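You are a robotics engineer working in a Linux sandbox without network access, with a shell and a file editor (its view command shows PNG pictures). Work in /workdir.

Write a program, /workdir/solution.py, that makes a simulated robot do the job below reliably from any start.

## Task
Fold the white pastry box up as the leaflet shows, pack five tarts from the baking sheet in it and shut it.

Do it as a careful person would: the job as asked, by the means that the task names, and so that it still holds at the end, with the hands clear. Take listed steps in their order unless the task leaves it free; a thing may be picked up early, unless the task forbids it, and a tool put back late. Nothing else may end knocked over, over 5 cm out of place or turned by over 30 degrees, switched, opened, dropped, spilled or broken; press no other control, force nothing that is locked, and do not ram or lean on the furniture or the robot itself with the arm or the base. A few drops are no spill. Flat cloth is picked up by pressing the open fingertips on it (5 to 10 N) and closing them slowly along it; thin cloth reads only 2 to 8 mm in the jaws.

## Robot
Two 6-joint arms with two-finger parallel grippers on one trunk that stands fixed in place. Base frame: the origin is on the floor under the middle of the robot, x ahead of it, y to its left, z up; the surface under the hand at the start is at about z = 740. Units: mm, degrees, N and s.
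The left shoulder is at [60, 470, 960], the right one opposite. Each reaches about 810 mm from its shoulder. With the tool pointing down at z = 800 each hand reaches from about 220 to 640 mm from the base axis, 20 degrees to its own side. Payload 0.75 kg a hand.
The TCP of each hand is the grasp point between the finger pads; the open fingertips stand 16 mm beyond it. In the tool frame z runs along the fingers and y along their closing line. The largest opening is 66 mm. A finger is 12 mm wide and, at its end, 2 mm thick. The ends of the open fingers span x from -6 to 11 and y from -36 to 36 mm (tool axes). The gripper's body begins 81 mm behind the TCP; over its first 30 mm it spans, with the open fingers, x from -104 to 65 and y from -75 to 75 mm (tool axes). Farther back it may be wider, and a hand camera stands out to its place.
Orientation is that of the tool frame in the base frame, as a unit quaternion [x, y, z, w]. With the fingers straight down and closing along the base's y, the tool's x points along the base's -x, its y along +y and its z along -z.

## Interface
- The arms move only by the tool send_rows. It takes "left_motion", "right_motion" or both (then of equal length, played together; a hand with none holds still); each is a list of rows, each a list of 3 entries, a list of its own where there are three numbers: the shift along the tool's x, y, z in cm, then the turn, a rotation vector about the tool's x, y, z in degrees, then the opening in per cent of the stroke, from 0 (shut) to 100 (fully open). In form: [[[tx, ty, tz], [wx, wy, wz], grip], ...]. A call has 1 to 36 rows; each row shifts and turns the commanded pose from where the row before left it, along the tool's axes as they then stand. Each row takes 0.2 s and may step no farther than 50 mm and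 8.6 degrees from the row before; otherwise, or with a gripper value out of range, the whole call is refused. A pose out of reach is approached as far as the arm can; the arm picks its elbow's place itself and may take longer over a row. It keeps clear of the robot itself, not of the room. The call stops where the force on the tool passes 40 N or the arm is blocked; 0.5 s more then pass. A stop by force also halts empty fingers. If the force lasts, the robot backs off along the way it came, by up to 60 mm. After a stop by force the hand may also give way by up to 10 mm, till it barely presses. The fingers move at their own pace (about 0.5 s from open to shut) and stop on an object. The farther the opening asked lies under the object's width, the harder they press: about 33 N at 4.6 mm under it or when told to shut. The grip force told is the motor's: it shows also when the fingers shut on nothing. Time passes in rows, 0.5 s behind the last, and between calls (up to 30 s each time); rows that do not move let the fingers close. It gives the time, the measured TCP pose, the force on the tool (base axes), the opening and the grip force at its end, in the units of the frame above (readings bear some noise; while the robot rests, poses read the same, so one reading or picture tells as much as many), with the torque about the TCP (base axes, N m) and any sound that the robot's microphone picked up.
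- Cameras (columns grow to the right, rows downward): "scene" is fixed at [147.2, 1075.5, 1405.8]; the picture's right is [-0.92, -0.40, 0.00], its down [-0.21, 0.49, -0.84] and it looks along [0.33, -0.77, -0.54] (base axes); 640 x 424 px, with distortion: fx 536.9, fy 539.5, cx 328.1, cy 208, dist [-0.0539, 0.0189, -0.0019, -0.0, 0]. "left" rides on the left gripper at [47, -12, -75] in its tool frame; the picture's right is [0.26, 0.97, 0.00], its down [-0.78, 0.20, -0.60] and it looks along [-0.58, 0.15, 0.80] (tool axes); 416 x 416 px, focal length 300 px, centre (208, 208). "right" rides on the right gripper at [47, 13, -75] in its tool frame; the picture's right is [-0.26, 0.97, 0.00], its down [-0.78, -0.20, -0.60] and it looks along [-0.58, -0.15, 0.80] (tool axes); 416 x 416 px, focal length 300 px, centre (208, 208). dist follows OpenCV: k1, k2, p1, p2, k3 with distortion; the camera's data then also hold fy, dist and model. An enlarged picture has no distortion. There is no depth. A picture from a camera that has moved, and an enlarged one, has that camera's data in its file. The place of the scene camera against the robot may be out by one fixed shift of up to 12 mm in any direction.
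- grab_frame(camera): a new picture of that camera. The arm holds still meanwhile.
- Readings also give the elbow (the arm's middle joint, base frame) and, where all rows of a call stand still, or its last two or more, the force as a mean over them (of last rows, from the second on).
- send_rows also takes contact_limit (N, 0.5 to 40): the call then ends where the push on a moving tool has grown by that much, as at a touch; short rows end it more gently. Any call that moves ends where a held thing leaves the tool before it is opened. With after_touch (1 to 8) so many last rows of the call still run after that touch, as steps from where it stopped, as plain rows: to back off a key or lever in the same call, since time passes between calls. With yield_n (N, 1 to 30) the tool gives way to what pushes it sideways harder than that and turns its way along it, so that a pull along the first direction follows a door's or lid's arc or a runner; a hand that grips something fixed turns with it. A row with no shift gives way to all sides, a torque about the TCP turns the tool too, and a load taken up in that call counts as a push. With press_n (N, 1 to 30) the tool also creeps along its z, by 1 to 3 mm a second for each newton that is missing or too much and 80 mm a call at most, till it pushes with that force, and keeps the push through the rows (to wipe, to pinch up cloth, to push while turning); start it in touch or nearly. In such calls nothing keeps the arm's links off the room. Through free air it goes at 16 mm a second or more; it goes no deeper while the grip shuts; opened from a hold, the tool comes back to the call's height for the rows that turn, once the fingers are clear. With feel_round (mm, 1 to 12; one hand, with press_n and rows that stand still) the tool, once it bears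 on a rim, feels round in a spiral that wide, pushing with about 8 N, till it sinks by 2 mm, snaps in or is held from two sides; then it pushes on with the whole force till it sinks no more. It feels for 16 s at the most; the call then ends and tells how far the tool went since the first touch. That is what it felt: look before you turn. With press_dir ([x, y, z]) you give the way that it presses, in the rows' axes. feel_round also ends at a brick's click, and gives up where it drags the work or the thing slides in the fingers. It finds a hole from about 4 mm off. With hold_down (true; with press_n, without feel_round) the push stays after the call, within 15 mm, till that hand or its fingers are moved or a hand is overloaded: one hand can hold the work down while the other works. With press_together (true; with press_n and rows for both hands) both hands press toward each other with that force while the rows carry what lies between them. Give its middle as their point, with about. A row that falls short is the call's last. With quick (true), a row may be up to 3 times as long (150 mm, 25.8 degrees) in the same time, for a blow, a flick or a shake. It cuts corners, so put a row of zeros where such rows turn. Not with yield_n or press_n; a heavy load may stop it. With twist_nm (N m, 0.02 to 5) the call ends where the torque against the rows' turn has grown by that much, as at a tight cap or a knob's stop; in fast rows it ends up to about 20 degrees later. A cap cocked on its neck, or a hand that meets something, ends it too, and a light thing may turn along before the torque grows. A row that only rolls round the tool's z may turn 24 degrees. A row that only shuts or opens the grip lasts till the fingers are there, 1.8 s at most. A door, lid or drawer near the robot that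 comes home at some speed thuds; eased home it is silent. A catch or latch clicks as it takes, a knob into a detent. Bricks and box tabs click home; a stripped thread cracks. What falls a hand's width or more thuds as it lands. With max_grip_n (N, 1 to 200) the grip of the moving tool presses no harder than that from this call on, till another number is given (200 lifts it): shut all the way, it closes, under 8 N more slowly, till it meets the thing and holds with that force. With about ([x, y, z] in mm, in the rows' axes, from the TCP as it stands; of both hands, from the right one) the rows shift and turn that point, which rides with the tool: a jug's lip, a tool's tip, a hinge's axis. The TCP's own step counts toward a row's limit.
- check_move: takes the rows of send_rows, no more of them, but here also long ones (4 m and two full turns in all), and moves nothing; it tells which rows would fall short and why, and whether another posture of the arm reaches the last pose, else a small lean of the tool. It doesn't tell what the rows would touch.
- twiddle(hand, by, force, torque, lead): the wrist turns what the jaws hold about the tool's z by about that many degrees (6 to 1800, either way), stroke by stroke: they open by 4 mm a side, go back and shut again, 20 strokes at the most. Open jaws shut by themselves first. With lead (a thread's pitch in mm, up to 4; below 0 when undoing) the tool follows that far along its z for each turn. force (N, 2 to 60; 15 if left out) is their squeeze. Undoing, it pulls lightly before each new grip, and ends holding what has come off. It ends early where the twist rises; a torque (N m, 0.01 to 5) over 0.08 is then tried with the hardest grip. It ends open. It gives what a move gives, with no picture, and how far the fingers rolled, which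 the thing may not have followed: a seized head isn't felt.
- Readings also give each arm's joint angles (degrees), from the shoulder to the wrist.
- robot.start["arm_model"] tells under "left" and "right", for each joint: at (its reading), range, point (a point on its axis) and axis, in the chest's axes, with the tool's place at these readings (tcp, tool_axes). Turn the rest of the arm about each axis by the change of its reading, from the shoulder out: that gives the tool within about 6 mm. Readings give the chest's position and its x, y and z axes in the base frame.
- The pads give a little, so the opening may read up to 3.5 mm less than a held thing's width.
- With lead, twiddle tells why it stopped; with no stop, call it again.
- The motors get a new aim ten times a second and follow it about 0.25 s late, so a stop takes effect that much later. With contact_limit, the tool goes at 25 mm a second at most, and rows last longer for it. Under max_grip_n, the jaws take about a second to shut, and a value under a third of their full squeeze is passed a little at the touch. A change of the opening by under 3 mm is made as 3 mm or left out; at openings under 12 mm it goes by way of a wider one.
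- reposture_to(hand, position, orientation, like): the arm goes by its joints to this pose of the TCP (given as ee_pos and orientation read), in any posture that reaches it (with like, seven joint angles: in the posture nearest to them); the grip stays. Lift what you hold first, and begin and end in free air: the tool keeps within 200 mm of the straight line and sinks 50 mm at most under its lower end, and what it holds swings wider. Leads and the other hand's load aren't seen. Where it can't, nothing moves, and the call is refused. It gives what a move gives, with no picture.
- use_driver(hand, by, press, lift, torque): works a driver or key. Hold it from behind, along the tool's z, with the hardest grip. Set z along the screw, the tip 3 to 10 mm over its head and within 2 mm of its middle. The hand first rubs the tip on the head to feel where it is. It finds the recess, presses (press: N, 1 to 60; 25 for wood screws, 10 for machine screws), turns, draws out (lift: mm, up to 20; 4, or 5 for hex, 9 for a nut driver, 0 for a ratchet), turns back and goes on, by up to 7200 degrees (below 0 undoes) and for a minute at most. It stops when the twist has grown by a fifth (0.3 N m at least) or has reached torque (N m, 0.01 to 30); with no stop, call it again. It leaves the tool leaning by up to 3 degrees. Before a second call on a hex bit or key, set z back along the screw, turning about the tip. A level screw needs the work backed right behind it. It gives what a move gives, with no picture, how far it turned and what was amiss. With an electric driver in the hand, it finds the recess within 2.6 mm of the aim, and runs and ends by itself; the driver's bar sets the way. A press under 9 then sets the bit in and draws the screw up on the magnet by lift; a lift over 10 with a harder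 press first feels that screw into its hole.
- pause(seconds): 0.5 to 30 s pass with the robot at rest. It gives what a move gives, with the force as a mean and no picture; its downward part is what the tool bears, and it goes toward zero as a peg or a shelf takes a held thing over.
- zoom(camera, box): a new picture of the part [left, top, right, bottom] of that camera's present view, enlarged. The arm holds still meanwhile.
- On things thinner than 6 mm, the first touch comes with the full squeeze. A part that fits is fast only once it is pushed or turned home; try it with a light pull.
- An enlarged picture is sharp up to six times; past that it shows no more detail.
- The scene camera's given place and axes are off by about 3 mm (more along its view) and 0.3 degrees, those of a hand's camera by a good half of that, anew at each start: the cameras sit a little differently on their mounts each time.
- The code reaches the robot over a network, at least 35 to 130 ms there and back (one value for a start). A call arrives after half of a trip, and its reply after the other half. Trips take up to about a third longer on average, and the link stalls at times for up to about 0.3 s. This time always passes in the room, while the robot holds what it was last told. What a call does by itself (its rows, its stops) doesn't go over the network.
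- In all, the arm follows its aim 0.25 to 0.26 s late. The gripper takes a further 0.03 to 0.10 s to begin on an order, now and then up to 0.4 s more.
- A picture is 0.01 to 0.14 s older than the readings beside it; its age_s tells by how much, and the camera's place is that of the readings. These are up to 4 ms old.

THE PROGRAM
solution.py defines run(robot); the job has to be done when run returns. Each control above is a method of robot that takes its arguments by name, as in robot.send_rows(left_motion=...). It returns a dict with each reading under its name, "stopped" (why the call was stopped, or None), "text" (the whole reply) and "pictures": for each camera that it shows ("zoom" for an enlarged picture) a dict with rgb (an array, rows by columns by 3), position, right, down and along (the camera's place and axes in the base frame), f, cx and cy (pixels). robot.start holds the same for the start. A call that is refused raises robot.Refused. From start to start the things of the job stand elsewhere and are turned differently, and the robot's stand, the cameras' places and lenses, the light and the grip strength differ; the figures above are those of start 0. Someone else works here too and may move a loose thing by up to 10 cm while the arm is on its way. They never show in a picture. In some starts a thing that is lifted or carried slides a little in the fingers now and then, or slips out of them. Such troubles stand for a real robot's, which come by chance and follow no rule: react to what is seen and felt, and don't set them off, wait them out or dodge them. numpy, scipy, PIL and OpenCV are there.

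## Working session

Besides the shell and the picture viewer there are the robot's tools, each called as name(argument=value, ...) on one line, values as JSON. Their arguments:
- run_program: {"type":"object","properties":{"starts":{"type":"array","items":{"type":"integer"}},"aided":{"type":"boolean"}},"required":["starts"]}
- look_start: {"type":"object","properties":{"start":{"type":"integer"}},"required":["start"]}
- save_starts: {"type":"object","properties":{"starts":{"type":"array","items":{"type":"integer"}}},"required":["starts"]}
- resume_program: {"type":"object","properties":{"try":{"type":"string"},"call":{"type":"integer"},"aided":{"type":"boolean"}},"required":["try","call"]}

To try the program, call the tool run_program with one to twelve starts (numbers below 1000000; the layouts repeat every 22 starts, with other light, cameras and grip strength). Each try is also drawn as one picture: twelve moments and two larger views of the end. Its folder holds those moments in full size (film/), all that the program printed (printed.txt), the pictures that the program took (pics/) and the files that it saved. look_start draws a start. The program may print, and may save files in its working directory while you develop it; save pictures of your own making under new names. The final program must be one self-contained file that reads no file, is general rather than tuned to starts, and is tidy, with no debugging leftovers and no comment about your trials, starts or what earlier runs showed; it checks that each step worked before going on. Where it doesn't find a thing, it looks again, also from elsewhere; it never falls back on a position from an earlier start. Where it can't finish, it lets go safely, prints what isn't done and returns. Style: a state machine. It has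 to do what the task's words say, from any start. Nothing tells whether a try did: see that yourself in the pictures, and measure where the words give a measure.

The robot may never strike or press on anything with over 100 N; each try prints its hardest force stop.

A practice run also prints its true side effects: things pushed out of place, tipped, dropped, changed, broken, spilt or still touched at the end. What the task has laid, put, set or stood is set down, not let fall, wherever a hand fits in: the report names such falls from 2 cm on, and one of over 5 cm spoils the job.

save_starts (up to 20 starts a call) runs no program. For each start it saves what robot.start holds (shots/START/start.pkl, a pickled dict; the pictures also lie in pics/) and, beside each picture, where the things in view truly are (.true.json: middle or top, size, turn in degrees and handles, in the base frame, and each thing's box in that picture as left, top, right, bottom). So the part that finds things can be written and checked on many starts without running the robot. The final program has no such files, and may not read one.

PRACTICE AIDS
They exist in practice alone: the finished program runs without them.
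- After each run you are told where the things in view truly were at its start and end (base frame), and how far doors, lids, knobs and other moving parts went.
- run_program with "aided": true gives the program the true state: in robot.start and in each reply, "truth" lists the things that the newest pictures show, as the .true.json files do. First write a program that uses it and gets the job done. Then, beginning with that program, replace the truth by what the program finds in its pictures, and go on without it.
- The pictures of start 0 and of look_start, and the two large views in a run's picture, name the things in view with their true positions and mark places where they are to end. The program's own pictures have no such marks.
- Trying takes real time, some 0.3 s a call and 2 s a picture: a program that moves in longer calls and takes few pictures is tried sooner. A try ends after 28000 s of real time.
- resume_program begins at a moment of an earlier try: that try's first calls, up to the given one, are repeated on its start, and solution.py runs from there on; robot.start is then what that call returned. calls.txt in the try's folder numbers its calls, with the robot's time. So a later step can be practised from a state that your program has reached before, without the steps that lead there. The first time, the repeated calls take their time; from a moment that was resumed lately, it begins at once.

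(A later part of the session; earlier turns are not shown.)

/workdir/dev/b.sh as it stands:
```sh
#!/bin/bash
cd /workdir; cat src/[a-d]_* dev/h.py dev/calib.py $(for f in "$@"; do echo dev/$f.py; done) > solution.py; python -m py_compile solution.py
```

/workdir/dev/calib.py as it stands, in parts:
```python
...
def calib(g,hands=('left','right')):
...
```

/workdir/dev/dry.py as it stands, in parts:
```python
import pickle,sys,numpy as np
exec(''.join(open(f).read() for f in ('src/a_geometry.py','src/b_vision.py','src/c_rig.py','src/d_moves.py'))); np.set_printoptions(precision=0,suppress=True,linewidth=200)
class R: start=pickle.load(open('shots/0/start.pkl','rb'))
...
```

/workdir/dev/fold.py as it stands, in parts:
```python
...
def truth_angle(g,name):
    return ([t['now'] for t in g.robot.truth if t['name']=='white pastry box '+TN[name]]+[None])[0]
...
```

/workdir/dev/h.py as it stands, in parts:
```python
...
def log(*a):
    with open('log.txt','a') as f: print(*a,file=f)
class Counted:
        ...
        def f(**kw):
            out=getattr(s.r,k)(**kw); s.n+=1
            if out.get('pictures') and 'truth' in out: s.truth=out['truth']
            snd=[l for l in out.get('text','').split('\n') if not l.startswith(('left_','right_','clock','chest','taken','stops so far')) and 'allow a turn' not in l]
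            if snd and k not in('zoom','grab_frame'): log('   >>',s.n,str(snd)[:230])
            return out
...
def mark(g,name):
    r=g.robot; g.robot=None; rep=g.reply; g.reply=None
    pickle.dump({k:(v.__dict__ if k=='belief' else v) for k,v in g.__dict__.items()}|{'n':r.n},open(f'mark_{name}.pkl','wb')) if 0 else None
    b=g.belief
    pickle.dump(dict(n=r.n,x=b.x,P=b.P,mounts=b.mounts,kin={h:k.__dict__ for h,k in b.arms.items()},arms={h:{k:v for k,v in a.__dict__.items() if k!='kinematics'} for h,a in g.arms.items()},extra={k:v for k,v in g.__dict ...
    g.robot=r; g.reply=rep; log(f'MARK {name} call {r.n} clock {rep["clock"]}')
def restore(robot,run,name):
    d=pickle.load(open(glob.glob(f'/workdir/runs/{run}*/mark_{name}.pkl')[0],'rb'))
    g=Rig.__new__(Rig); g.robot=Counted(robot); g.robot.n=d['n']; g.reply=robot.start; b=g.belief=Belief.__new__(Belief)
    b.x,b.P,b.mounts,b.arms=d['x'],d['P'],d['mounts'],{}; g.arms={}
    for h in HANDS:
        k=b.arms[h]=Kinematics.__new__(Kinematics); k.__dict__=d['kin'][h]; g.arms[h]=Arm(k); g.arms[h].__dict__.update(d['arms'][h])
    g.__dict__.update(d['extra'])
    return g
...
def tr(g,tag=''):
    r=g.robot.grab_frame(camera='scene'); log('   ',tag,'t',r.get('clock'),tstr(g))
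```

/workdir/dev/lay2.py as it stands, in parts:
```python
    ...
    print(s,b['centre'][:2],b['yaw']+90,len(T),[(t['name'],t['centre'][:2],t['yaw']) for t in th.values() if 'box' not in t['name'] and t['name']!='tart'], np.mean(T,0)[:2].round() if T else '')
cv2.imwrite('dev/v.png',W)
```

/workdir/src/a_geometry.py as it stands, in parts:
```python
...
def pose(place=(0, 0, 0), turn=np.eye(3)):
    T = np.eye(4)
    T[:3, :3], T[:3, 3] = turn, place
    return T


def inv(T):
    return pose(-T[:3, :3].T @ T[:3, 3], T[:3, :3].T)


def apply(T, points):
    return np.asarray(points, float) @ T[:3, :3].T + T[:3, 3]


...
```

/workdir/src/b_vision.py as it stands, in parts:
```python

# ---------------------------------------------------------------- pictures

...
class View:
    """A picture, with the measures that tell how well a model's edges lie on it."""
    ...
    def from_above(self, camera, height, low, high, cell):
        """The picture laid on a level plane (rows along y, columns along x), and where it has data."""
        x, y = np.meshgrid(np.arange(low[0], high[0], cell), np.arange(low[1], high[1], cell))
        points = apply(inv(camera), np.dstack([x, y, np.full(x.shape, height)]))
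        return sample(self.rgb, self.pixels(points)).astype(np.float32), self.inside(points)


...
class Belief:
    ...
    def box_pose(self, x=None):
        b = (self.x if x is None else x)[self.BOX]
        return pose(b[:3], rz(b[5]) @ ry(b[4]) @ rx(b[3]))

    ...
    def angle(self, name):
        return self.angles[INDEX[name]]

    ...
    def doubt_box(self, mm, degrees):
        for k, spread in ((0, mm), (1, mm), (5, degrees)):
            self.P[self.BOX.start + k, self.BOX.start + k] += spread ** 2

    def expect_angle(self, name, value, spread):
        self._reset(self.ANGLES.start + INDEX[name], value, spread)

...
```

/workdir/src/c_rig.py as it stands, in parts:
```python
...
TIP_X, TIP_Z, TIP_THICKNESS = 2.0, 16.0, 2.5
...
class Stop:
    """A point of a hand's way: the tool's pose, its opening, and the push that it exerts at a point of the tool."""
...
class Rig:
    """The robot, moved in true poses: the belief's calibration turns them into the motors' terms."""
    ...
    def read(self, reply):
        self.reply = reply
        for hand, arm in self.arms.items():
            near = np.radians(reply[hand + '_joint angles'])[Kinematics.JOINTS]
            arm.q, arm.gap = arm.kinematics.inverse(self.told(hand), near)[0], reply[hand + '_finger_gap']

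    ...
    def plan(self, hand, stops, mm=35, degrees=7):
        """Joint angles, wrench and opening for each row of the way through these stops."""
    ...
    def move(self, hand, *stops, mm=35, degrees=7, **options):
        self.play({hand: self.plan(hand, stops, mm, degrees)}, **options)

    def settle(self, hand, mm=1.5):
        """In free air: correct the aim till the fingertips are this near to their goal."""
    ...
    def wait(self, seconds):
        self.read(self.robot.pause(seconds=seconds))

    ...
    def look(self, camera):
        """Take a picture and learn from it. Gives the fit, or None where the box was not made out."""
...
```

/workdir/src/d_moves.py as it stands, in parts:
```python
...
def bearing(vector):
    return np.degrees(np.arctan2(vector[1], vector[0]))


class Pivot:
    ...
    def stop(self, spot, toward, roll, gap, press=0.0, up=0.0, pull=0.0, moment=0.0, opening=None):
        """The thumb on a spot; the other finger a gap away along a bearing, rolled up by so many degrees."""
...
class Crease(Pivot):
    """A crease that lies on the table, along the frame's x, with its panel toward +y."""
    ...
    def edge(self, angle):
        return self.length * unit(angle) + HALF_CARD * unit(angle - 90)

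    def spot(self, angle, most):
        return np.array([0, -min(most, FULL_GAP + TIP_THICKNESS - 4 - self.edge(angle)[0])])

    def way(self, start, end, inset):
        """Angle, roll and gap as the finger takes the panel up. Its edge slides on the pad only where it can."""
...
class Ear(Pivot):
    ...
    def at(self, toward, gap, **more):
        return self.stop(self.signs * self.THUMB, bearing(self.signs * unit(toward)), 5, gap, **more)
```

```bash
cd /workdir; python - <<'E'
import pickle
L=pickle.load(open('dev/lay.pkl','rb'))
names={}
for s,th in L.items():
    for k,t in th.items(): names.setdefault(t['name'],t)
for n,t in names.items():
    if any(w in n for w in('flap','inner','top','front ear')) or 'box' not in n: print({k:v for k,v in t.items() if k!='box'})
E
python - <<'E'
import cv2,numpy as np,pickle,sys
sys.path.insert(0,'/workdir')
import os; os.chdir('/workdir')
exec(open('src/a_geometry.py').read()); exec(open('src/b_vision.py').read())
W=np.zeros((4*380,5*340,3),np.uint8)
for s in range(20):
    st=pickle.load(open(f'shots/{s}/start.pkl','rb')); v=View('scene',st['pictures']['scene'])
    top,seen=v.from_above(v.told,742,(100,-300),(860,380+340),2.0)
    im=(top*seen[...,None]).astype(np.uint8)
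    im=cv2.resize(im.transpose(1,0,2)[::-1,::-1],(340,253))
    im=(255*(im/255)**.7).astype(np.uint8).copy()
    for y in range(-200,701,100): cv2.line(im,(int((720-y)/3),248),(int((720-y)/3),253),(255,255,0),2 if y==0 else 1)
    for x in range(200,801,100): cv2.line(im,(0,int((860-x)/3)),(6,int((860-x)/3)),(255,255,0),1)
    cv2.putText(im,str(s),(300,20),0,.7,(255,255,0),2)
    W[s//5*255:s//5*255+253,s%5*340:s%5*340+340]=im
cv2.imwrite('dev/v.png',W[:1020,:,::-1])
E
```

```text
{'name': 'tart', 'centre': [375.0, -88.0, 753.0], 'size': [54.0, 54.0, 18.0], 'yaw': -27.0, 'tilt': 0, 'foot_top_z': [744.0, 762.0]}
{'name': 'white pastry box wall top', 'centre': [197.0, 151.0, 741.0], 'moves': 'turns', 'axis': [0.17, 0.98, 0.0], 'pivot': [200.0, 151.0, 741.0], 'now': -0.0, 'shut_open': [90.0, 0.0]}
{'name': 'white pastry box right front ear', 'centre': [198.0, 28.0, 741.0], 'handles': [[177.0, 36.0, 741.0]], 'moves': 'turns', 'axis': [0.17, 0.98, 0.0], 'pivot': [226.0, 22.0, 741.0], 'now': -0.0, 'shut_open': [90.0, 0.0]}
{'name': 'baking sheet', 'centre': [352.0, -94.0, 744.0], 'size': [170.0, 250.0, 8.0], 'yaw': 3.0, 'tilt': 0, 'foot_top_z': [740.0, 748.0]}
{'name': 'white pastry box inner wall', 'centre': [254.0, 293.0, 741.0], 'handles': [[240.0, 293.0, 741.0]], 'moves': 'turns', 'axis': [0.05, 1.0, 0.0], 'pivot': [276.0, 291.0, 741.0], 'now': 0.0, 'shut_open': [90.0, 0.0]}
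{'name': 'white pastry box left front ear', 'centre': [309.0, 412.0, 741.0], 'handles': [[286.0, 403.0, 741.0]], 'moves': 'turns', 'axis': [0.05, 1.0, 0.0], 'pivot': [338.0, 411.0, 741.0], 'now': -0.0, 'shut_open': [90.0, 0.0]}
{'name': 'white pastry box lid flap', 'centre': [527.0, 233.0, 741.0], 'handles': [[538.0, 233.0, 741.0]], 'moves': 'turns', 'axis': [0.03, -1.0, 0.0], 'pivot': [509.0, 232.0, 741.0], 'now': 0.0, 'shut_open': [90.0, 0.0]}
```

View /workdir/dev/v.png

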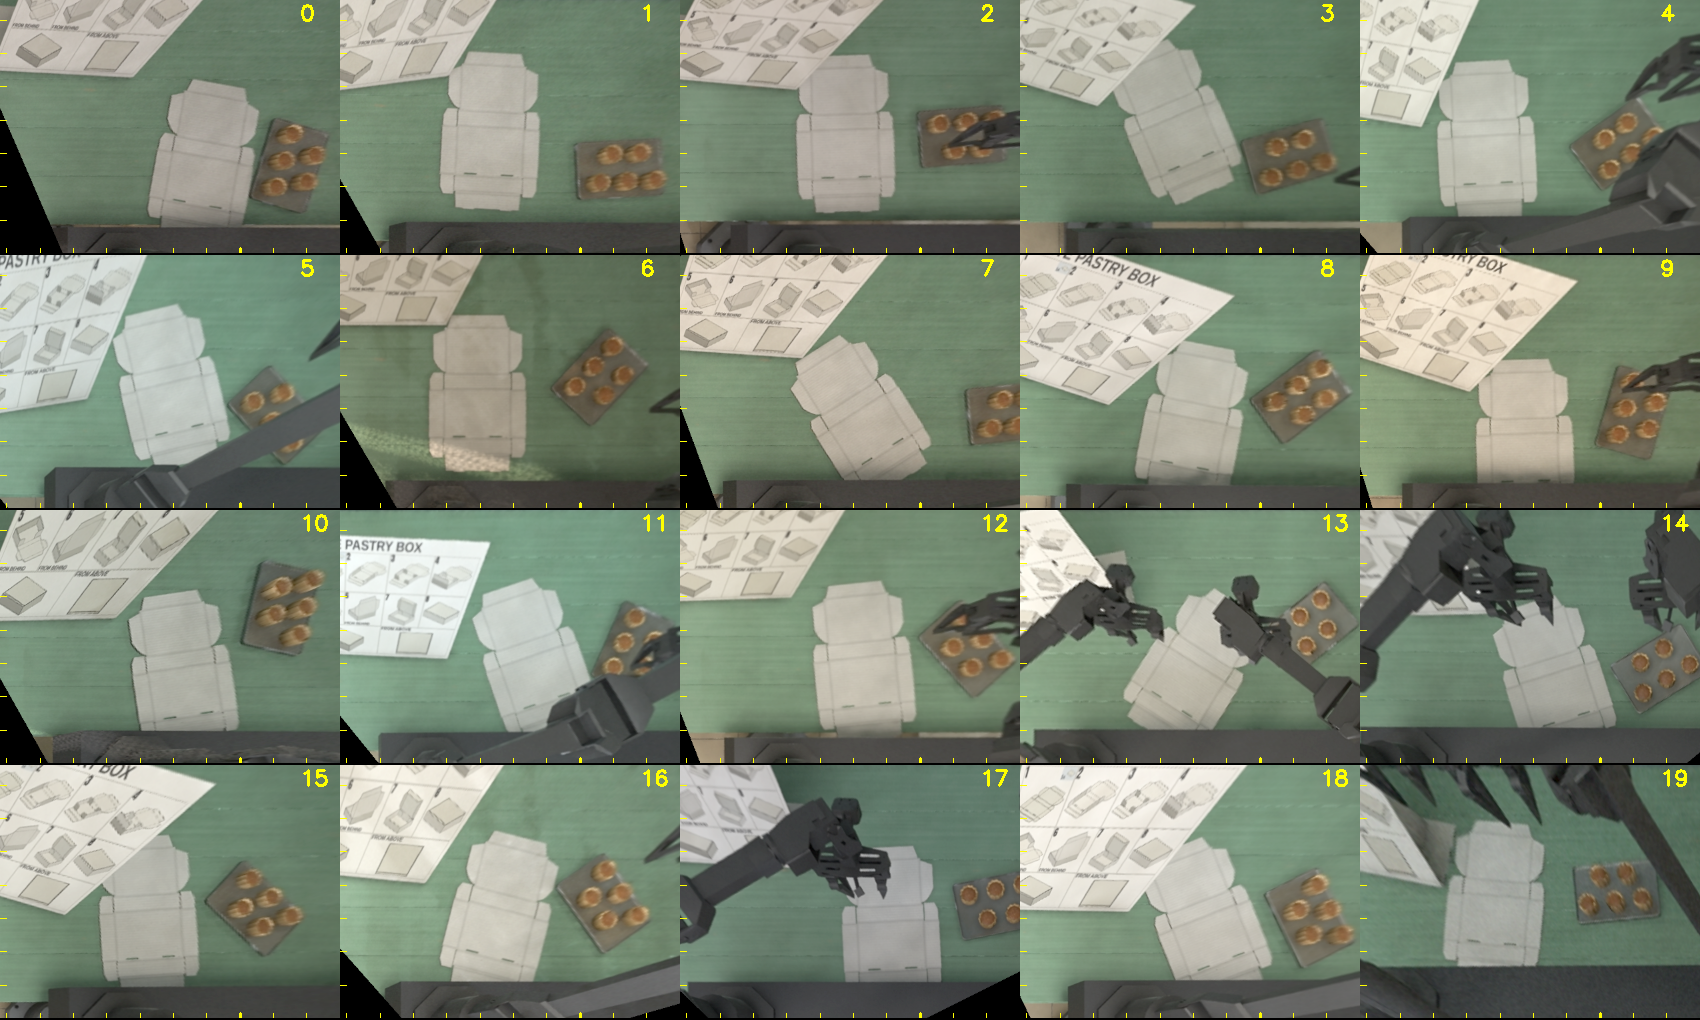

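```bash
cd /workdir; cat > dev/e12.py <<'E'
def first(g,name,flip,S2,P,pull=2,along=0,L=45,phi0=-3.2,S1=4,top=62):
    b=g.belief; f=Crease(b.box_pose(),name,along,L,flip); spot=f.spot(0,22); g0=f.way(0,10,-spot[1])[0][2]; o=[]
    def S(a,O,P=P,**k):
        r=f.edge(a)-(spot[1],1.5); return f.stop(spot,90,bearing(r),np.linalg.norm(r)-3.5,P,pull=pull,opening=O,moment=min(a,15)*25*(a<40)+200*(a>=40),**k)
    def rec():
        T=inv(f.frame)@g.at('left'); gap=g.arms['left'].gap; g.robot.grab_frame(camera='left'); A=apply(T,(TIP_X,-flip*(gap/2+2.5),16)); B=apply(T,(TIP_X,flip*gap/2,16)); a=truth_angle(g,name)
        o.append(f'[{a} {gap:.1f} g{g.reply["left_grip_force"]:.0f} A{A[1]:.0f},{A[2]:.1f} B{np.degrees(np.arctan2(B[2]+1.5,B[1])):.1f}]'); return a
    g.plan('left',[f.stop(spot,90,phi0,66,up=60),f.stop(spot,90,phi0,66),S(top,50)])
    g.move('left',f.stop(spot,90,phi0,66,up=60),f.stop(spot,90,phi0,66,up=8),max_grip_n=200); g.settle('left')
    g.move('left',f.stop(spot,90,phi0,66),f.stop(spot,90,phi0,66,10),mm=4)
    g.move('left',*[f.stop(spot,90,phi0,g0-1,10,pull=1,opening=g0-5)]*3,max_grip_n=S1); rec()
    g.move('left',S(0,g0-5),S(1.5,g0-5),S(3,g0-5)); rec()
    try:
        g.move('left',S(3,g0-12),S(3,g0-12),max_grip_n=S2); rec()
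        for lo,hi in((3,15),(15,30),(30,top)):
            g.move('left',*[S(x,g0-12-(x>30)*6) for x in np.linspace(lo,hi,6)[1:]]); a=hi
            if rec()<hi*.5: break
        g.wait(2); s=S(a,g0-12,4); g.move('left',s,Stop(pose((0,0,4))@s.place,66),f.stop(spot,90,0,66,up=75),max_grip_n=200)
    except Trouble as e:
        o.append(str(e)); g.move('left',Stop(pose((0,0,60))@g.at('left'),66),max_grip_n=200)
    b.doubt_box(3,1.5); g.robot.grab_frame(camera='left'); b.expect_angle(name,truth_angle(g,name),1); g.look('left')
    log(name,f'S{S2} P{P} pull{pull}',*o,'rest',truth_angle(g,name))
def run(robot):
    g=Rig(Counted(robot)); k=int(robot.start['left_ee_pos'][0]*10)%2
    calib(g,('left',)); mark(g,'cal')
    for a,kw in ((('sideR',-1,(16,24)[k],20),{}),(('sideL',1,(24,16)[k],20),{}),(('wingL',1,(16,24)[k],16),dict(along=190,L=36.7)),(('wingR',-1,(24,16)[k],16),dict(along=175,L=36.7))):
        try: first(g,*a,**kw)
        except Exception: log(traceback.format_exc()[-100:])
    mark(g,'end'); tr(g)
E
dev/b.sh fold e12
```

```text
(no output)
```

run_program(starts=[9,8,6,15], aided=true)

```text
start 9: the program ran to its end; ended at 95 s after 82 calls; force stops 1, the hardest at 40 N; side effects: none; picture: runs/025_start9/film.png
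truly, at the start (base frame, mm): white pastry box middle [252.0, 225.0, 741.0], turned -88.0 degrees; tart middle [415.0, -145.0, 753.0], turned 14.0 degrees; white pastry box inside top [253.0, 225.0, 743.0], turned -88.0 degrees; tart middle [338.0, -123.0, 753.0], turned -66.0 degrees; tart middle [321.0, -35.0, 753.0], turned -106.0 degrees; tart middle [475.0, -79.0, 753.0], turned 54.0 degrees; tart middle [398.0, -57.0, 753.0], turned -26.0 degrees; white pastry box back wall middle [348.0, 228.0, 741.0], turned to -0.0 degrees (shut 90.0, open 0.0); white pastry box right back ear middle [351.0, 106.0, 741.0], turned to 0.0 degrees (shut 90.0, open 0.0); white pastry box lid middle [440.0, 230.0, 741.0], turned to -0.0 degrees (shut 90.0, open 0.0); white pastry box right lid wing middle [446.0, 119.0, 741.0], turned to 0.0 degrees (shut 90.0, open 0.0); white pastry box right side middle [255.0, 103.0, 741.0], turned to 0.0 degrees (shut 90.0, open 0.0); white pastry box lid flap middle [527.0, 233.0, 741.0], turned to 0.0 degrees (shut 90.0, open 0.0); white pastry box left lid wing middle [439.0, 342.0, 741.0], turned to 0.0 degrees (shut 90.0, open 0.0); white pastry box left back ear middle [344.0, 349.0, 741.0], turned to 0.0 degrees (shut 90.0, open 0.0); white pastry box left side middle [248.0, 346.0, 741.0], turned to 0.0 degrees (shut 90.0, open 0.0)
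truly, at the end (base frame, mm): white pastry box middle [252.0, 234.0, 742.0], turned -89.0 degrees; tart middle [415.0, -145.0, 753.0], turned 14.0 degrees; white pastry box inside top [254.0, 234.0, 743.0], turned -89.0 degrees; tart middle [338.0, -123.0, 753.0], turned -66.0 degrees; tart middle [321.0, -35.0, 753.0], turned -106.0 degrees; tart middle [475.0, -79.0, 753.0], turned 54.0 degrees; tart middle [398.0, -57.0, 753.0], turned -26.0 degrees; white pastry box right lid wing middle [444.0, 125.0, 742.0], turned to 0.1 degrees (shut 90.0, open 0.0); white pastry box right back ear middle [349.0, 114.0, 742.0], turned to 0.2 degrees (shut 90.0, open 0.0); white pastry box lid middle [440.0, 236.0, 741.0], turned to 0.0 degrees (shut 90.0, open 0.0); white pastry box back wall middle [349.0, 235.0, 742.0], turned to -0.0 degrees (shut 90.0, open 0.0); white pastry box lid flap middle [527.0, 237.0, 742.0], turned to 0.3 degrees (shut 90.0, open 0.0); white pastry box right side middle [253.0, 113.0, 742.0], turned to 0.2 degrees (shut 90.0, open 0.0); baking sheet middle [387.0, -96.0, 744.0], turned -106.0 degrees; white pastry box left lid wing middle [442.0, 348.0, 742.0], turned to 0.4 degrees (shut 90.0, open 0.0); white pastry box left back ear middle [347.0, 356.0, 748.0], turned to 0.0 degrees (shut 90.0, open 0.0)
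truly, parts that move: white pastry box back wall turns from 90 (shut) to 0 (open) degrees: -0 at the start, -0.6 to 0.1 on the way, -0 at the end; white pastry box right back ear turns from 90 (shut) to 0 (open) degrees: 0 at the start, 0 to 0.2 on the way, 0.2 at the end; white pastry box lid turns from 90 (shut) to 0 (open) degrees: -0 at the start, -0.1 to 0.5 on the way, 0 at the end; white pastry box right lid wing turns from 90 (shut) to 0 (open) degrees: 0 at the start, 0 to 11 on the way, 0.1 at the end; white pastry box right side turns from 90 (shut) to 0 (open) degrees: 0 at the start, 0 to 0.5 on the way, 0.2 at the end; white pastry box lid flap turns from 90 (shut) to 0 (open) degrees: 0 at the start, 0 to 0.3 on the way, 0.3 at the end; white pastry box left lid wing turns from 90 (shut) to 0 (open) degrees: 0 at the start, 0 to 3.9 on the way, 0.4 at the end; white pastry box left back ear turns from 90 (shut) to 0 (open) degrees: 0 at the start, 0 to 0.1 on the way, 0 at the end

start 8: the program ran to its end; ended at 110 s after 84 calls; force stops 0; side effects: none; picture: runs/025_start8/film.png
truly, at the start (base frame, mm): white pastry box middle [300.0, 224.0, 741.0], turned -100.0 degrees; tart middle [382.0, -93.0, 753.0], turned -103.0 degrees; white pastry box inside top [302.0, 224.0, 743.0], turned -100.0 degrees; tart middle [519.0, -140.0, 753.0], turned 17.0 degrees; tart middle [470.0, -77.0, 753.0], turned -63.0 degrees; tart middle [422.0, -13.0, 753.0], turned -143.0 degrees; tart middle [431.0, -157.0, 753.0], turned -23.0 degrees; white pastry box right side middle [278.0, 104.0, 741.0], turned to 0.0 degrees (shut 90.0, open 0.0); white pastry box right back ear middle [373.0, 87.0, 741.0], turned to 0.0 degrees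 (shut 90.0, open 0.0); white pastry box back wall middle [396.0, 207.0, 741.0], turned to -0.0 degrees (shut 90.0, open 0.0); white pastry box right front ear middle [181.0, 123.0, 741.0], turned to -0.0 degrees (shut 90.0, open 0.0); white pastry box right lid wing middle [468.0, 80.0, 741.0], turned to 0.0 degrees (shut 90.0, open 0.0); white pastry box front wall middle [205.0, 242.0, 741.0], turned to -0.0 degrees (shut 90.0, open 0.0); white pastry box lid middle [486.0, 190.0, 741.0], turned to -0.0 degrees (shut 90.0, open 0.0); white pastry box wall top middle [180.0, 246.0, 741.0], turned to -0.0 degrees (shut 90.0, open 0.0); baking sheet middle [439.0, -101.0, 744.0], turned -143.0 degrees
truly, at the end (base frame, mm): white pastry box middle [299.0, 218.0, 742.0], turned -101.0 degrees; tart middle [383.0, -87.0, 753.0], turned -103.0 degrees; white pastry box inside top [300.0, 218.0, 743.0], turned -101.0 degrees; tart middle [519.0, -134.0, 753.0], turned 17.0 degrees; tart middle [471.0, -70.0, 753.0], turned -63.0 degrees; tart middle [422.0, -7.0, 753.0], turned -143.0 degrees; tart middle [431.0, -150.0, 753.0], turned -23.0 degrees; white pastry box right lid wing middle [465.0, 72.0, 742.0], turned to 0.2 degrees (shut 90.0, open 0.0); white pastry box right back ear middle [370.0, 81.0, 742.0], turned to 0.0 degrees (shut 90.0, open 0.0); white pastry box lid middle [484.0, 182.0, 742.0], turned to 0.0 degrees (shut 90.0, open 0.0); white pastry box back wall middle [394.0, 200.0, 742.0], turned to -0.0 degrees (shut 90.0, open 0.0); white pastry box lid flap middle [569.0, 166.0, 742.0], turned to 0.4 degrees (shut 90.0, open 0.0); baking sheet middle [439.0, -93.0, 744.0], turned -143.0 degrees; white pastry box right side middle [276.0, 99.0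, 742.0], turned to 1.0 degrees (shut 90.0, open 0.0); white pastry box left lid wing middle [507.0, 291.0, 745.0], turned to 11.8 degrees (shut 90.0, open 0.0); white pastry box left back ear middle [416.0, 319.0, 743.0], turned to 0.2 degrees (shut 90.0, open 0.0)
truly, parts that move: white pastry box right side turns from 90 (shut) to 0 (open) degrees: 0 at the start, 0 to 13.8 on the way, 1 at the end; white pastry box right back ear turns from 90 (shut) to 0 (open) degrees: 0 at the start, 0 to 0.1 on the way, 0 at the end; white pastry box back wall turns from 90 (shut) to 0 (open) degrees: -0 at the start, -0.1 to 0.2 on the way, -0 at the end; white pastry box right front ear turns from 90 (shut) to 0 (open) degrees: -0 at the start, -0 to -0 on the way, -0 at the end; white pastry box right lid wing turns from 90 (shut) to 0 (open) degrees: 0 at the start, 0 to 0.2 on the way, 0.2 at the end; white pastry box front wall turns from 90 (shut) to 0 (open) degrees: -0 at the start, -0 to 0.2 on the way, 0.1 at the end; white pastry box lid turns from 90 (shut) to 0 (open) degrees: -0 at the start, -0.1 to 0.1 on the way, 0 at the end; white pastry box wall top turns from 90 (shut) to 0 (open) degrees: -0 at the start, -0 to -0 on the way, -0 at the end

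start 6: the program ran to its end; ended at 107 s after 86 calls; force stops 0; side effects: none; picture: runs/025_start6/film.png
truly, at the start (base frame, mm): white pastry box middle [377.0, 318.0, 741.0], turned -90.0 degrees; tart middle [514.0, -13.0, 753.0], turned -53.0 degrees; white pastry box inside top [378.0, 318.0, 743.0], turned -90.0 degrees; tart middle [489.0, -99.0, 753.0], turned -13.0 degrees; tart middle [455.0, 41.0, 753.0], turned -133.0 degrees; tart middle [430.0, -45.0, 753.0], turned -93.0 degrees; tart middle [572.0, -68.0, 753.0], turned 27.0 degrees; baking sheet middle [487.0, -43.0, 744.0], turned -133.0 degrees; white pastry box right front ear middle [278.0, 197.0, 741.0], turned to -0.0 degrees (shut 90.0, open 0.0); white pastry box right side middle [377.0, 197.0, 741.0], turned to 0.0 degrees (shut 90.0, open 0.0); white pastry box right back ear middle [473.0, 197.0, 741.0], turned to 0.0 degrees (shut 90.0, open 0.0); white pastry box front wall middle [280.0, 318.0, 741.0], turned to -0.0 degrees (shut 90.0, open 0.0); white pastry box wall top middle [254.0, 318.0, 741.0], turned to -0.0 degrees (shut 90.0, open 0.0); white pastry box inner wall middle [229.0, 318.0, 741.0], turned to 0.0 degrees (shut 90.0, open 0.0); white pastry box back wall middle [474.0, 318.0, 741.0], turned to -0.0 degrees (shut 90.0, open 0.0); white pastry box right lid wing middle [568.0, 207.0, 741.0], turned to 0.0 degrees (shut 90.0, open 0.0)
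truly, at the end (base frame, mm): white pastry box middle [373.0, 309.0, 742.0], turned -92.0 degrees; tart middle [514.0, -13.0, 753.0], turned -53.0 degrees; white pastry box inside top [375.0, 309.0, 743.0], turned -92.0 degrees; tart middle [489.0, -99.0, 753.0], turned -13.0 degrees; tart middle [455.0, 41.0, 753.0], turned -133.0 degrees; tart middle [572.0, -68.0, 753.0], turned 27.0 degrees; white pastry box right lid wing middle [561.0, 192.0, 742.0], turned to 0.2 degrees (shut 90.0, open 0.0); white pastry box right back ear middle [466.0, 185.0, 742.0], turned to 0.4 degrees (shut 90.0, open 0.0); white pastry box lid middle [561.0, 304.0, 742.0], turned to 0.0 degrees (shut 90.0, open 0.0); white pastry box back wall middle [470.0, 306.0, 742.0], turned to -0.0 degrees (shut 90.0, open 0.0); white pastry box lid flap middle [648.0, 302.0, 742.0], turned to 0.5 degrees (shut 90.0, open 0.0); white pastry box right side middle [370.0, 187.0, 742.0], turned to 0.2 degrees (shut 90.0, open 0.0); white pastry box left lid wing middle [567.0, 415.0, 744.0], turned to 7.5 degrees (shut 90.0, open 0.0); baking sheet middle [487.0, -43.0, 744.0], turned -133.0 degrees; white pastry box left back ear middle [473.0, 427.0, 744.0], turned to 0.1 degrees (shut 90.0, open 0.0); white pastry box right front ear middle [271.0, 190.0, 742.0], turned to 0.3 degrees (shut 90.0, open 0.0)
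truly, parts that move: white pastry box right front ear turns from 90 (shut) to 0 (open) degrees: -0 at the start, -0 to 0.3 on the way, 0.3 at the end; white pastry box right side turns from 90 (shut) to 0 (open) degrees: 0 at the start, 0 to 3.6 on the way, 0.2 at the end; white pastry box right back ear turns from 90 (shut) to 0 (open) degrees: 0 at the start, 0 to 0.4 on the way, 0.4 at the end; white pastry box front wall turns from 90 (shut) to 0 (open) degrees: -0 at the start, -0 to 0.6 on the way, 0.2 at the end; white pastry box wall top turns from 90 (shut) to 0 (open) degrees: -0 at the start, -0 to -0 on the way, -0 at the end; white pastry box inner wall turns from 90 (shut) to 0 (open) degrees: 0 at the start, 0 to 0 on the way, -0 at the end; white pastry box back wall turns from 90 (shut) to 0 (open) degrees: -0 at the start, -0.4 to 0.2 on the way, -0 at the end; white pastry box right lid wing turns from 90 (shut) to 0 (open) degrees: 0 at the start, 0 to 3.7 on the way, 0.2 at the end

start 15: the program ran to its end; ended at 93 s after 82 calls; force stops 0; side effects: none; picture: runs/025_start15/film.png
truly, at the start (base frame, mm): white pastry box middle [338.0, 277.0, 741.0], turned -87.0 degrees; tart middle [497.0, -5.0, 753.0], turned 136.0 degrees; white pastry box inside top [339.0, 277.0, 743.0], turned -87.0 degrees; tart middle [357.0, -37.0, 753.0], turned -104.0 degrees; tart middle [387.0, -121.0, 753.0], turned -64.0 degrees; tart middle [412.0, 21.0, 753.0], turned 176.0 degrees; tart middle [442.0, -63.0, 753.0], turned -144.0 degrees; baking sheet middle [413.0, -35.0, 744.0], turned 136.0 degrees; white pastry box right side middle [345.0, 156.0, 741.0], turned to 0.0 degrees (shut 90.0, open 0.0); white pastry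 box back wall middle [434.0, 283.0, 741.0], turned to -0.0 degrees (shut 90.0, open 0.0); white pastry box front wall middle [241.0, 272.0, 741.0], turned to -0.0 degrees (shut 90.0, open 0.0); white pastry box right back ear middle [441.0, 162.0, 741.0], turned to 0.0 degrees (shut 90.0, open 0.0); white pastry box right front ear middle [246.0, 150.0, 741.0], turned to -0.0 degrees (shut 90.0, open 0.0); white pastry box wall top middle [215.0, 270.0, 741.0], turned to -0.0 degrees (shut 90.0, open 0.0); white pastry box inner wall middle [190.0, 269.0, 741.0], turned to 0.0 degrees (shut 90.0, open 0.0); white pastry box left side middle [330.0, 399.0, 741.0], turned to 0.0 degrees (shut 90.0, open 0.0)
truly, at the end (base frame, mm): white pastry box middle [336.0, 291.0, 742.0], turned -86.0 degrees; tart middle [497.0, -5.0, 753.0], turned 136.0 degrees; white pastry box inside top [338.0, 292.0, 743.0], turned -86.0 degrees; tart middle [357.0, -37.0, 753.0], turned -104.0 degrees; tart middle [387.0, -121.0, 753.0], turned -64.0 degrees; tart middle [412.0, 21.0, 753.0], turned 176.0 degrees; tart middle [442.0, -63.0, 753.0], turned -144.0 degrees; white pastry box right lid wing middle [536.0, 195.0, 742.0], turned to 0.2 degrees (shut 90.0, open 0.0); white pastry box right back ear middle [442.0, 178.0, 742.0], turned to 0.0 degrees (shut 90.0, open 0.0); white pastry box lid middle [524.0, 306.0, 742.0], turned to 0.1 degrees (shut 90.0, open 0.0); white pastry box back wall middle [433.0, 299.0, 742.0], turned to -0.1 degrees (shut 90.0, open 0.0); white pastry box lid flap middle [611.0, 313.0, 742.0], turned to 0.3 degrees (shut 90.0, open 0.0); white pastry box right side middle [346.0, 170.0, 742.0], turned to 0.2 degrees (shut 90.0, open 0.0); white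 pastry box left lid wing middle [518.0, 418.0, 742.0], turned to 1.0 degrees (shut 90.0, open 0.0); baking sheet middle [413.0, -35.0, 744.0], turned 136.0 degrees; white pastry box left back ear middle [423.0, 420.0, 742.0], turned to 0.3 degrees (shut 90.0, open 0.0)
truly, parts that move: white pastry box right side turns from 90 (shut) to 0 (open) degrees: 0 at the start, 0 to 12.1 on the way, 0.2 at the end; white pastry box back wall turns from 90 (shut) to 0 (open) degrees: -0 at the start, -0.1 to 0.2 on the way, -0.1 at the end; white pastry box front wall turns from 90 (shut) to 0 (open) degrees: -0 at the start, -0 to 0.3 on the way, 0.1 at the end; white pastry box right back ear turns from 90 (shut) to 0 (open) degrees: 0 at the start, 0 to 0.1 on the way, 0 at the end; white pastry box right front ear turns from 90 (shut) to 0 (open) degrees: -0 at the start, -0 to 0.3 on the way, 0.3 at the end; white pastry box wall top turns from 90 (shut) to 0 (open) degrees: -0 at the start, -0 to -0 on the way, -0 at the end; white pastry box inner wall turns from 90 (shut) to 0 (open) degrees: 0 at the start, 0 to 0 on the way, -0 at the end; white pastry box left side turns from 90 (shut) to 0 (open) degrees: 0 at the start, 0 to 0.2 on the way, 0.2 at the end
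```

```bash
cd /workdir; for s in 9 8 6 15; do echo == $s; grep -E '^(side|wing|Trouble|.*reach)' runs/025_start$s/log.txt | cut -c1-330; done
```

```text
== 9
sideR S24 P20 pull2 [0.0 58.0 g0 A-12,2.9 B2.3] [0.1 58.0 g0 A-12,2.8 B5.1] [0.5 53.9 g13 A-12,2.9 B5.9] [0.1 49.3 g0 A-12,2.6 B15.8] rest 0.1
sideL S16 P20 pull2 [0.1 63.5 g4 A-17,2.2 B0.4] [3.6 61.4 g4 A-18,2.1 B4.3] [3.9 61.1 g15 A-18,2.0 B4.5] [15.4 60.5 g14 A-18,1.8 B15.4] [29.5 58.9 g15 A-18,1.4 B28.7] a move was stopped: stopped in row 4 (left hand): the force on the tool passed its limit at 40 N (the readings are from after the stop); the commanded pose is now 
wingL S24 P16 pull2 [0.5 54.6 g10 A-19,0.2 B-1.5] [3.3 53.0 g7 A-17,0.1 B1.4] [3.9 52.7 g19 A-17,0.1 B1.8] [0.4 42.8 g0 A-13,-0.2 B12.5] rest 0.4
wingR S16 P16 pull2 [0.0 52.4 g2 A-20,1.1 B-0.0] [2.4 52.1 g1 A-20,1.0 B2.6] [2.4 46.2 g5 A-18,1.0 B3.2] [11.0 45.9 g4 A-18,0.6 B13.9] [0.1 44.0 g0 A-21,0.7 B30.9] rest 0.1
== 8
sideR S16 P20 pull2 [0.1 58.8 g6 A-17,1.2 B-0.5] [3.8 58.8 g5 A-18,1.2 B3.4] [4.2 54.8 g10 A-16,1.1 B4.0] [13.8 54.4 g10 A-16,1.0 B14.5] [0.7 48.5 g0 A-17,0.9 B29.7] rest 0.7
sideL S24 P20 pull2 [0.0 59.6 g4 A-13,2.4 B1.0] [0.1 56.6 g0 A-13,2.0 B3.7] [0.7 55.5 g12 A-13,2.1 B4.1] [9.8 54.8 g10 A-13,1.7 B14.0] [3.4 47.7 g0 A-13,1.8 B27.9] rest 3.5
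wingL S16 P16 pull2 [0.1 63.6 g4 A-20,2.5 B1.6] [0.4 55.9 g6 A-20,2.3 B5.0] [0.7 55.9 g14 A-20,2.3 B5.0] [10.8 54.8 g13 A-19,2.3 B16.0] [23.5 53.3 g12 A-19,2.1 B27.7] [11.8 34.8 g0 A-19,1.9 B62.4] rest 11.8
wingR S24 P16 pull2 [0.2 53.3 g2 A-14,8.1 B10.8] [0.2 51.4 g3 A-14,6.1 B11.4] [0.2 45.1 g2 A-12,6.1 B12.5] [0.2 42.9 g0 A-16,1.6 B16.4] rest 0.2
== 6
sideR S24 P20 pull2 [0.1 60.4 g5 A-16,2.1 B1.2] [3.6 60.2 g5 A-16,2.0 B4.5] [2.7 53.8 g11 A-13,2.1 B5.1] [0.0 48.8 g0 A-15,1.8 B16.1] rest 0.0
sideL S16 P20 pull2 [0.0 59.9 g4 A-13,1.2 B-0.5] [3.4 58.6 g1 A-13,0.9 B2.3] [3.7 58.1 g15 A-13,0.8 B2.7] [13.5 55.2 g10 A-11,0.7 B12.7] [25.8 54.2 g7 A-12,0.6 B24.5] [7.3 40.0 g0 A-11,0.4 B52.2] rest 7.3
wingL S24 P16 pull2 [0.1 55.2 g3 A-22,0.2 B-1.7] [3.4 55.1 g3 A-22,0.1 B1.7] [4.6 50.8 g16 A-19,0.1 B2.8] [14.3 50.2 g15 A-19,0.0 B13.5] [26.0 49.2 g12 A-19,-0.1 B26.2] [7.5 35.0 g0 A-16,0.1 B55.1] rest 7.5
wingR S16 P16 pull2 [0.6 57.4 g5 A-20,1.1 B0.2] [3.7 57.2 g4 A-21,1.1 B3.2] [2.1 46.3 g4 A-20,1.2 B4.6] [0.2 44.2 g0 A-20,0.8 B15.6] rest 0.2
== 15
sideR S24 P20 pull2 [0.1 60.4 g4 A-17,0.4 B-1.2] [3.7 60.2 g3 A-18,0.5 B2.7] [3.1 52.1 g5 A-14,0.3 B3.1] [12.1 51.7 g3 A-16,0.3 B13.7] [0.1 49.4 g0 A-19,0.2 B29.7] rest 0.1
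sideL S16 P20 pull2 [0.1 58.7 g3 A-11,0.8 B-0.8] [0.1 57.2 g0 A-11,0.4 B1.8] [0.2 52.8 g10 A-11,0.4 B2.2] [0.1 49.2 g0 A-11,0.2 B12.3] rest 0.2
wingL S24 P16 pull2 [0.2 63.5 g2 A-19,1.0 B-0.2] [0.4 53.0 g3 A-19,1.0 B2.7] [0.6 49.0 g16 A-15,0.8 B2.8] [1.0 46.0 g0 A-16,0.7 B13.5] rest 1.0
wingR S16 P16 pull2 [0.4 57.8 g5 A-23,1.0 B-0.2] [3.6 57.8 g6 A-24,0.6 B2.8] [3.7 46.0 g6 A-18,0.7 B4.0] [12.1 45.6 g5 A-18,0.4 B14.1] [0.1 43.1 g0 A-19,0.5 B29.2] rest 0.2
```

```bash
cd /workdir; sed -n '14,30p' runs/025_start6/calls.txt | cut -c1-250; ls runs/025_start6/ runs/025_start6/film | head -40
```

```text
14 18.9 s grab_frame
15 20.4 s send_rows
16 21.1 s send_rows
17 22.0 s send_rows
18 24.0 s send_rows
19 25.7 s send_rows
20 25.8 s grab_frame
21 27.6 s send_rows
22 27.6 s grab_frame
23 30.4 s send_rows
24 30.5 s grab_frame
25 32.1 s send_rows
26 32.2 s grab_frame
27 34.8 s pause
28 37.4 s send_rows
29 37.5 s grab_frame
30 37.6 s grab_frame
runs/025_start6/:
calls.txt
film
film.png
fit001_scene.jpg
fit002_left.jpg
fit003_left.jpg
fit004_left.jpg
fit005_left.jpg
fit006_left.jpg
fit007_left.jpg
fit008_left.jpg
fit009_left.jpg
fit010_left.jpg
fit011_left.jpg
fit012_left.jpg
log.txt
mark_cal.pkl
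mark_end.pkl
pics
printed.txt
solution.py

runs/025_start6/film:
00_0s.png
01_11s.png
02_17s.png
03_30s.png
04_43s.png
05_57s.png
06_63s.png
07_78s.png
08_89s.png
09_100s.png
10_107s.png
11_107s.png
```

```bash
cd /workdir
cat > dev/fold.py <<'E'
TN={'sideL':'left side','sideR':'right side','wingL':'left lid wing','wingR':'right lid wing','earFL':'left front ear','earFR':'right front ear','earBL':'left back ear','earBR':'right back ear','front':'front wall','top':'wall top','inner':'inner wall','back':'back wall','lid':'lid','flap':'lid flap'}
def truth_angle(g,name):
    return ([t['now'] for t in g.robot.truth if t['name']=='white pastry box '+TN[name]]+[None])[0]
def rec(g,f,names,tag=''):
    T=inv(f.frame)@g.at('left'); gap=g.arms['left'].gap; F=f.frame[:3,:3].T@np.array(g.reply['left_wrist_force']); g.robot.grab_frame(camera='left'); A=apply(T,(TIP_X,-f.flip*(gap/2+2.5),16)); B=apply(T,(TIP_X,f.flip*gap/2,16)); a=[truth_angle(g,n) for n in names]
    O.append(f'[{tag}{"/".join(map(str,a))} {gap:.1f} g{g.reply["left_grip_force"]:.0f} A{A[1]:.0f},{A[2]:.1f} B{B[1]:.0f},{B[2]:.1f} F{F[1]:.0f},{F[2]:.0f}]'); return a[0]
O=[]
def flush(*a): log(*a,*O); O.clear()
def first(g,f,names,S2,P=18,pull=2):
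    spot=f.spot(0,28); way=f.way(0,130,-spot[1]); g0=way[0][2]
    def S(w,P=P,O=0): return f.stop(spot,90,w[1],w[2]-1,P-(w[0]>35)*5,pull=pull,opening=O,moment=min(w[0],12)*20)
    g.plan('left',[f.stop(spot,90,-1.8,66,up=60),f.stop(spot,90,-1.8,66),S(way[-1])])
    g.move('left',f.stop(spot,90,-1.8,66,up=60),f.stop(spot,90,-1.8,66,up=8),max_grip_n=200); g.settle('left')
    g.move('left',f.stop(spot,90,-1.8,66),f.stop(spot,90,-1.8,66,P),mm=4)
    g.move('left',*[f.stop(spot,90,-1.8,g0-1,P,pull=1,opening=0)]*4,max_grip_n=4); rec(g,f,names)
    g.move('left',*[f.stop(spot,90,r,g0-1,P,pull=1,opening=0) for r in (-4,-4,-2,-.5)]); rec(g,f,names)
    g.move('left',*[f.stop(spot,90,-.5,g0-1,P,pull=pull,opening=0)]*2,*[S(w) for w in way[1:5]],max_grip_n=S2); rec(g,f,names,f'{way[4][0]:.0f}:')
    top=way[4]
    if g.arms['left'].gap>way[4][2]-14:
        g.move('left',*[S(w) for w in way[5:]]); g.wait(2); top=way[-1]; rec(g,f,names,f'{top[0]:.0f},{top[2]:.0f}:')
    gap=g.arms['left'].gap
    g.move('left',f.stop(spot,90,top[1],gap,3,opening=min(66,gap+4)),f.stop(spot,90,top[1]-8,66,up=6),f.stop(spot,90,0,66,up=75),max_grip_n=200)
def over(g,f,names,a0,end,most=42,hold=6):
    spot=f.spot(a0,most); way=f.way(a0,end,-spot[1]); P=14; top=way[-1]
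    g.move('left',f.stop(spot,90,0,66,up=60),f.stop(spot,90,0,66,up=8),max_grip_n=200); g.settle('left')
    g.move('left',f.stop(spot,90,0,66),f.stop(spot,90,0,66,P),mm=4)
    st=[f.stop(spot,90,w[1],w[2],P,moment=min(200,5*(w[0]-a0))) for w in way]; k=len(st)//2
    g.move('left',*st[:k]); rec(g,f,names,f'{way[k-1][0]:.0f},{way[k-1][2]:.0f}:')
    g.move('left',*st[k:]); g.wait(hold); rec(g,f,names,f'{top[0]:.0f},r{top[1]:.0f},{top[2]:.0f}:')
    g.move('left',f.stop(spot,90,top[1],top[2],3),f.stop(spot,90,top[1]-10,45,up=2),f.stop(spot,90,10,66,up=4),f.stop(spot,90,5,66,up=75))
def relook(g,f,names,spread=15):
    b=g.belief; b.doubt_box(3,1.5); g.robot.grab_frame(camera='left'); t=[truth_angle(g,n) for n in names]
    for n,a in zip(names,t): b.expect_angle(n,a+6,spread)
    g.look('left'); O.append(f'rest {t} seen {[round(b.angle(n)) for n in names]}')
    for n,a in zip(names,t): b.expect_angle(n,a,1)
    b.doubt_box(2,1); g.look('left')
def panel(g,name,along,L,flip,end,good,names=None,**k):
    names=names or [name]; b=g.belief
    for i in range(5):
        f=Crease(b.box_pose(),name,along,L,flip,**k); a=sum(b.angle(n) for n in names)
        if a>=good: break
        try: first(g,f,names,16 if flip>0 else 10) if a<20 else over(g,f,names,a,end)
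        except Trouble as e:
            O.append(str(e)[:70])
            if 'reach' in str(e): flush(name); break
            g.move('left',Stop(pose((0,0,70))@g.at('left'),66),f.stop((0,-20),90,0,66,up=75),max_grip_n=200)
        relook(g,f,names); flush(name)
E
cat > dev/e13.py <<'E'
def run(robot):
    g=restore(robot,RUN,'cal')
    for a in (('sideR',0,45,-1,138,72),('sideL',0,45,1,138,72),('wingL',190,36.7,1,152,85)):
        try: panel(g,*a)
        except Exception: log(traceback.format_exc()[-200:])
        mark(g,a[0])
RUN='025_start6'
E
dev/b.sh fold e13
```

```text
(no output)
```

resume_program(try="025_start6", call=14, aided=true)

```text
start 6: the program ran to its end; ended at 243 s after 213 calls; force stops 0; side effects: none; picture: runs/026_start6/film.png
truly, at the start (base frame, mm): white pastry box middle [377.0, 318.0, 741.0], turned -90.0 degrees; tart middle [514.0, -13.0, 753.0], turned -53.0 degrees; white pastry box inside top [378.0, 318.0, 743.0], turned -90.0 degrees; tart middle [489.0, -99.0, 753.0], turned -13.0 degrees; tart middle [455.0, 41.0, 753.0], turned -133.0 degrees; tart middle [430.0, -45.0, 753.0], turned -93.0 degrees; tart middle [572.0, -68.0, 753.0], turned 27.0 degrees; baking sheet middle [487.0, -43.0, 744.0], turned -133.0 degrees; white pastry box right front ear middle [278.0, 197.0, 741.0], turned to -0.0 degrees (shut 90.0, open 0.0); white pastry box right side middle [377.0, 197.0, 741.0], turned to 0.0 degrees (shut 90.0, open 0.0); white pastry box right back ear middle [473.0, 197.0, 741.0], turned to 0.0 degrees (shut 90.0, open 0.0); white pastry box front wall middle [280.0, 318.0, 741.0], turned to -0.0 degrees (shut 90.0, open 0.0); white pastry box wall top middle [254.0, 318.0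, 741.0], turned to -0.0 degrees (shut 90.0, open 0.0); white pastry box inner wall middle [229.0, 318.0, 741.0], turned to 0.0 degrees (shut 90.0, open 0.0); white pastry box back wall middle [474.0, 318.0, 741.0], turned to -0.0 degrees (shut 90.0, open 0.0); white pastry box right lid wing middle [568.0, 207.0, 741.0], turned to 0.0 degrees (shut 90.0, open 0.0)
truly, at the end (base frame, mm): white pastry box middle [385.0, 269.0, 742.0], turned -98.0 degrees; tart middle [514.0, -13.0, 753.0], turned -53.0 degrees; white pastry box inside top [387.0, 269.0, 743.0], turned -98.0 degrees; tart middle [489.0, -99.0, 753.0], turned -13.0 degrees; tart middle [430.0, -45.0, 753.0], turned -93.0 degrees; tart middle [572.0, -68.0, 753.0], turned 27.0 degrees; white pastry box left lid wing middle [590.0, 354.0, 742.0], turned to 0.0 degrees (shut 90.0, open 0.0); white pastry box left back ear middle [497.0, 377.0, 742.0], turned to 0.7 degrees (shut 90.0, open 0.0); white pastry box lid middle [572.0, 244.0, 742.0], turned to -0.0 degrees (shut 90.0, open 0.0); white pastry box left side middle [402.0, 390.0, 742.0], turned to 0.1 degrees (shut 90.0, open 0.0); white pastry box back wall middle [481.0, 256.0, 742.0], turned to 0.0 degrees (shut 90.0, open 0.0); white pastry box lid flap middle [658.0, 232.0, 742.0], turned to 0.1 degrees (shut 90.0, open 0.0); leaflet middle [743.0, 629.0, 873.0], turned -89.0 degrees; white pastry box left front ear middle [303.0, 403.0, 742.0], turned to 1.0 degrees (shut 90.0, open 0.0); white pastry box right lid wing middle [559.0, 133.0, 742.0], turned to 0.3 degrees (shut 90.0, open 0.0); white pastry box front wall middle [289.0, 283.0, 742.0], turned to -0.0 degrees (shut 90.0, open 0.0)
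truly, parts that move: white pastry box right front ear turns from 90 (shut) to 0 (open) degrees: -0 at the start, -0 to 0.1 on the way, 0 at the end; white pastry box right side turns from 90 (shut) to 0 (open) degrees: 0 at the start, 0 to 53.5 on the way, 26.5 at the end; white pastry box right back ear turns from 90 (shut) to 0 (open) degrees: 0 at the start, 0 to 0.1 on the way, 0.1 at the end; white pastry box front wall turns from 90 (shut) to 0 (open) degrees: -0 at the start, -0 to 0.4 on the way, -0 at the end; white pastry box wall top turns from 90 (shut) to 0 (open) degrees: -0 at the start, -0 to -0 on the way, 0 at the end; white pastry box inner wall turns from 90 (shut) to 0 (open) degrees: 0 at the start, 0 to 0 on the way, 0 at the end; white pastry box back wall turns from 90 (shut) to 0 (open) degrees: -0 at the start, -0.2 to 0.2 on the way, 0 at the end; white pastry box right lid wing turns from 90 (shut) to 0 (open) degrees: 0 at the start, 0 to 0.3 on the way, 0.3 at the end
```

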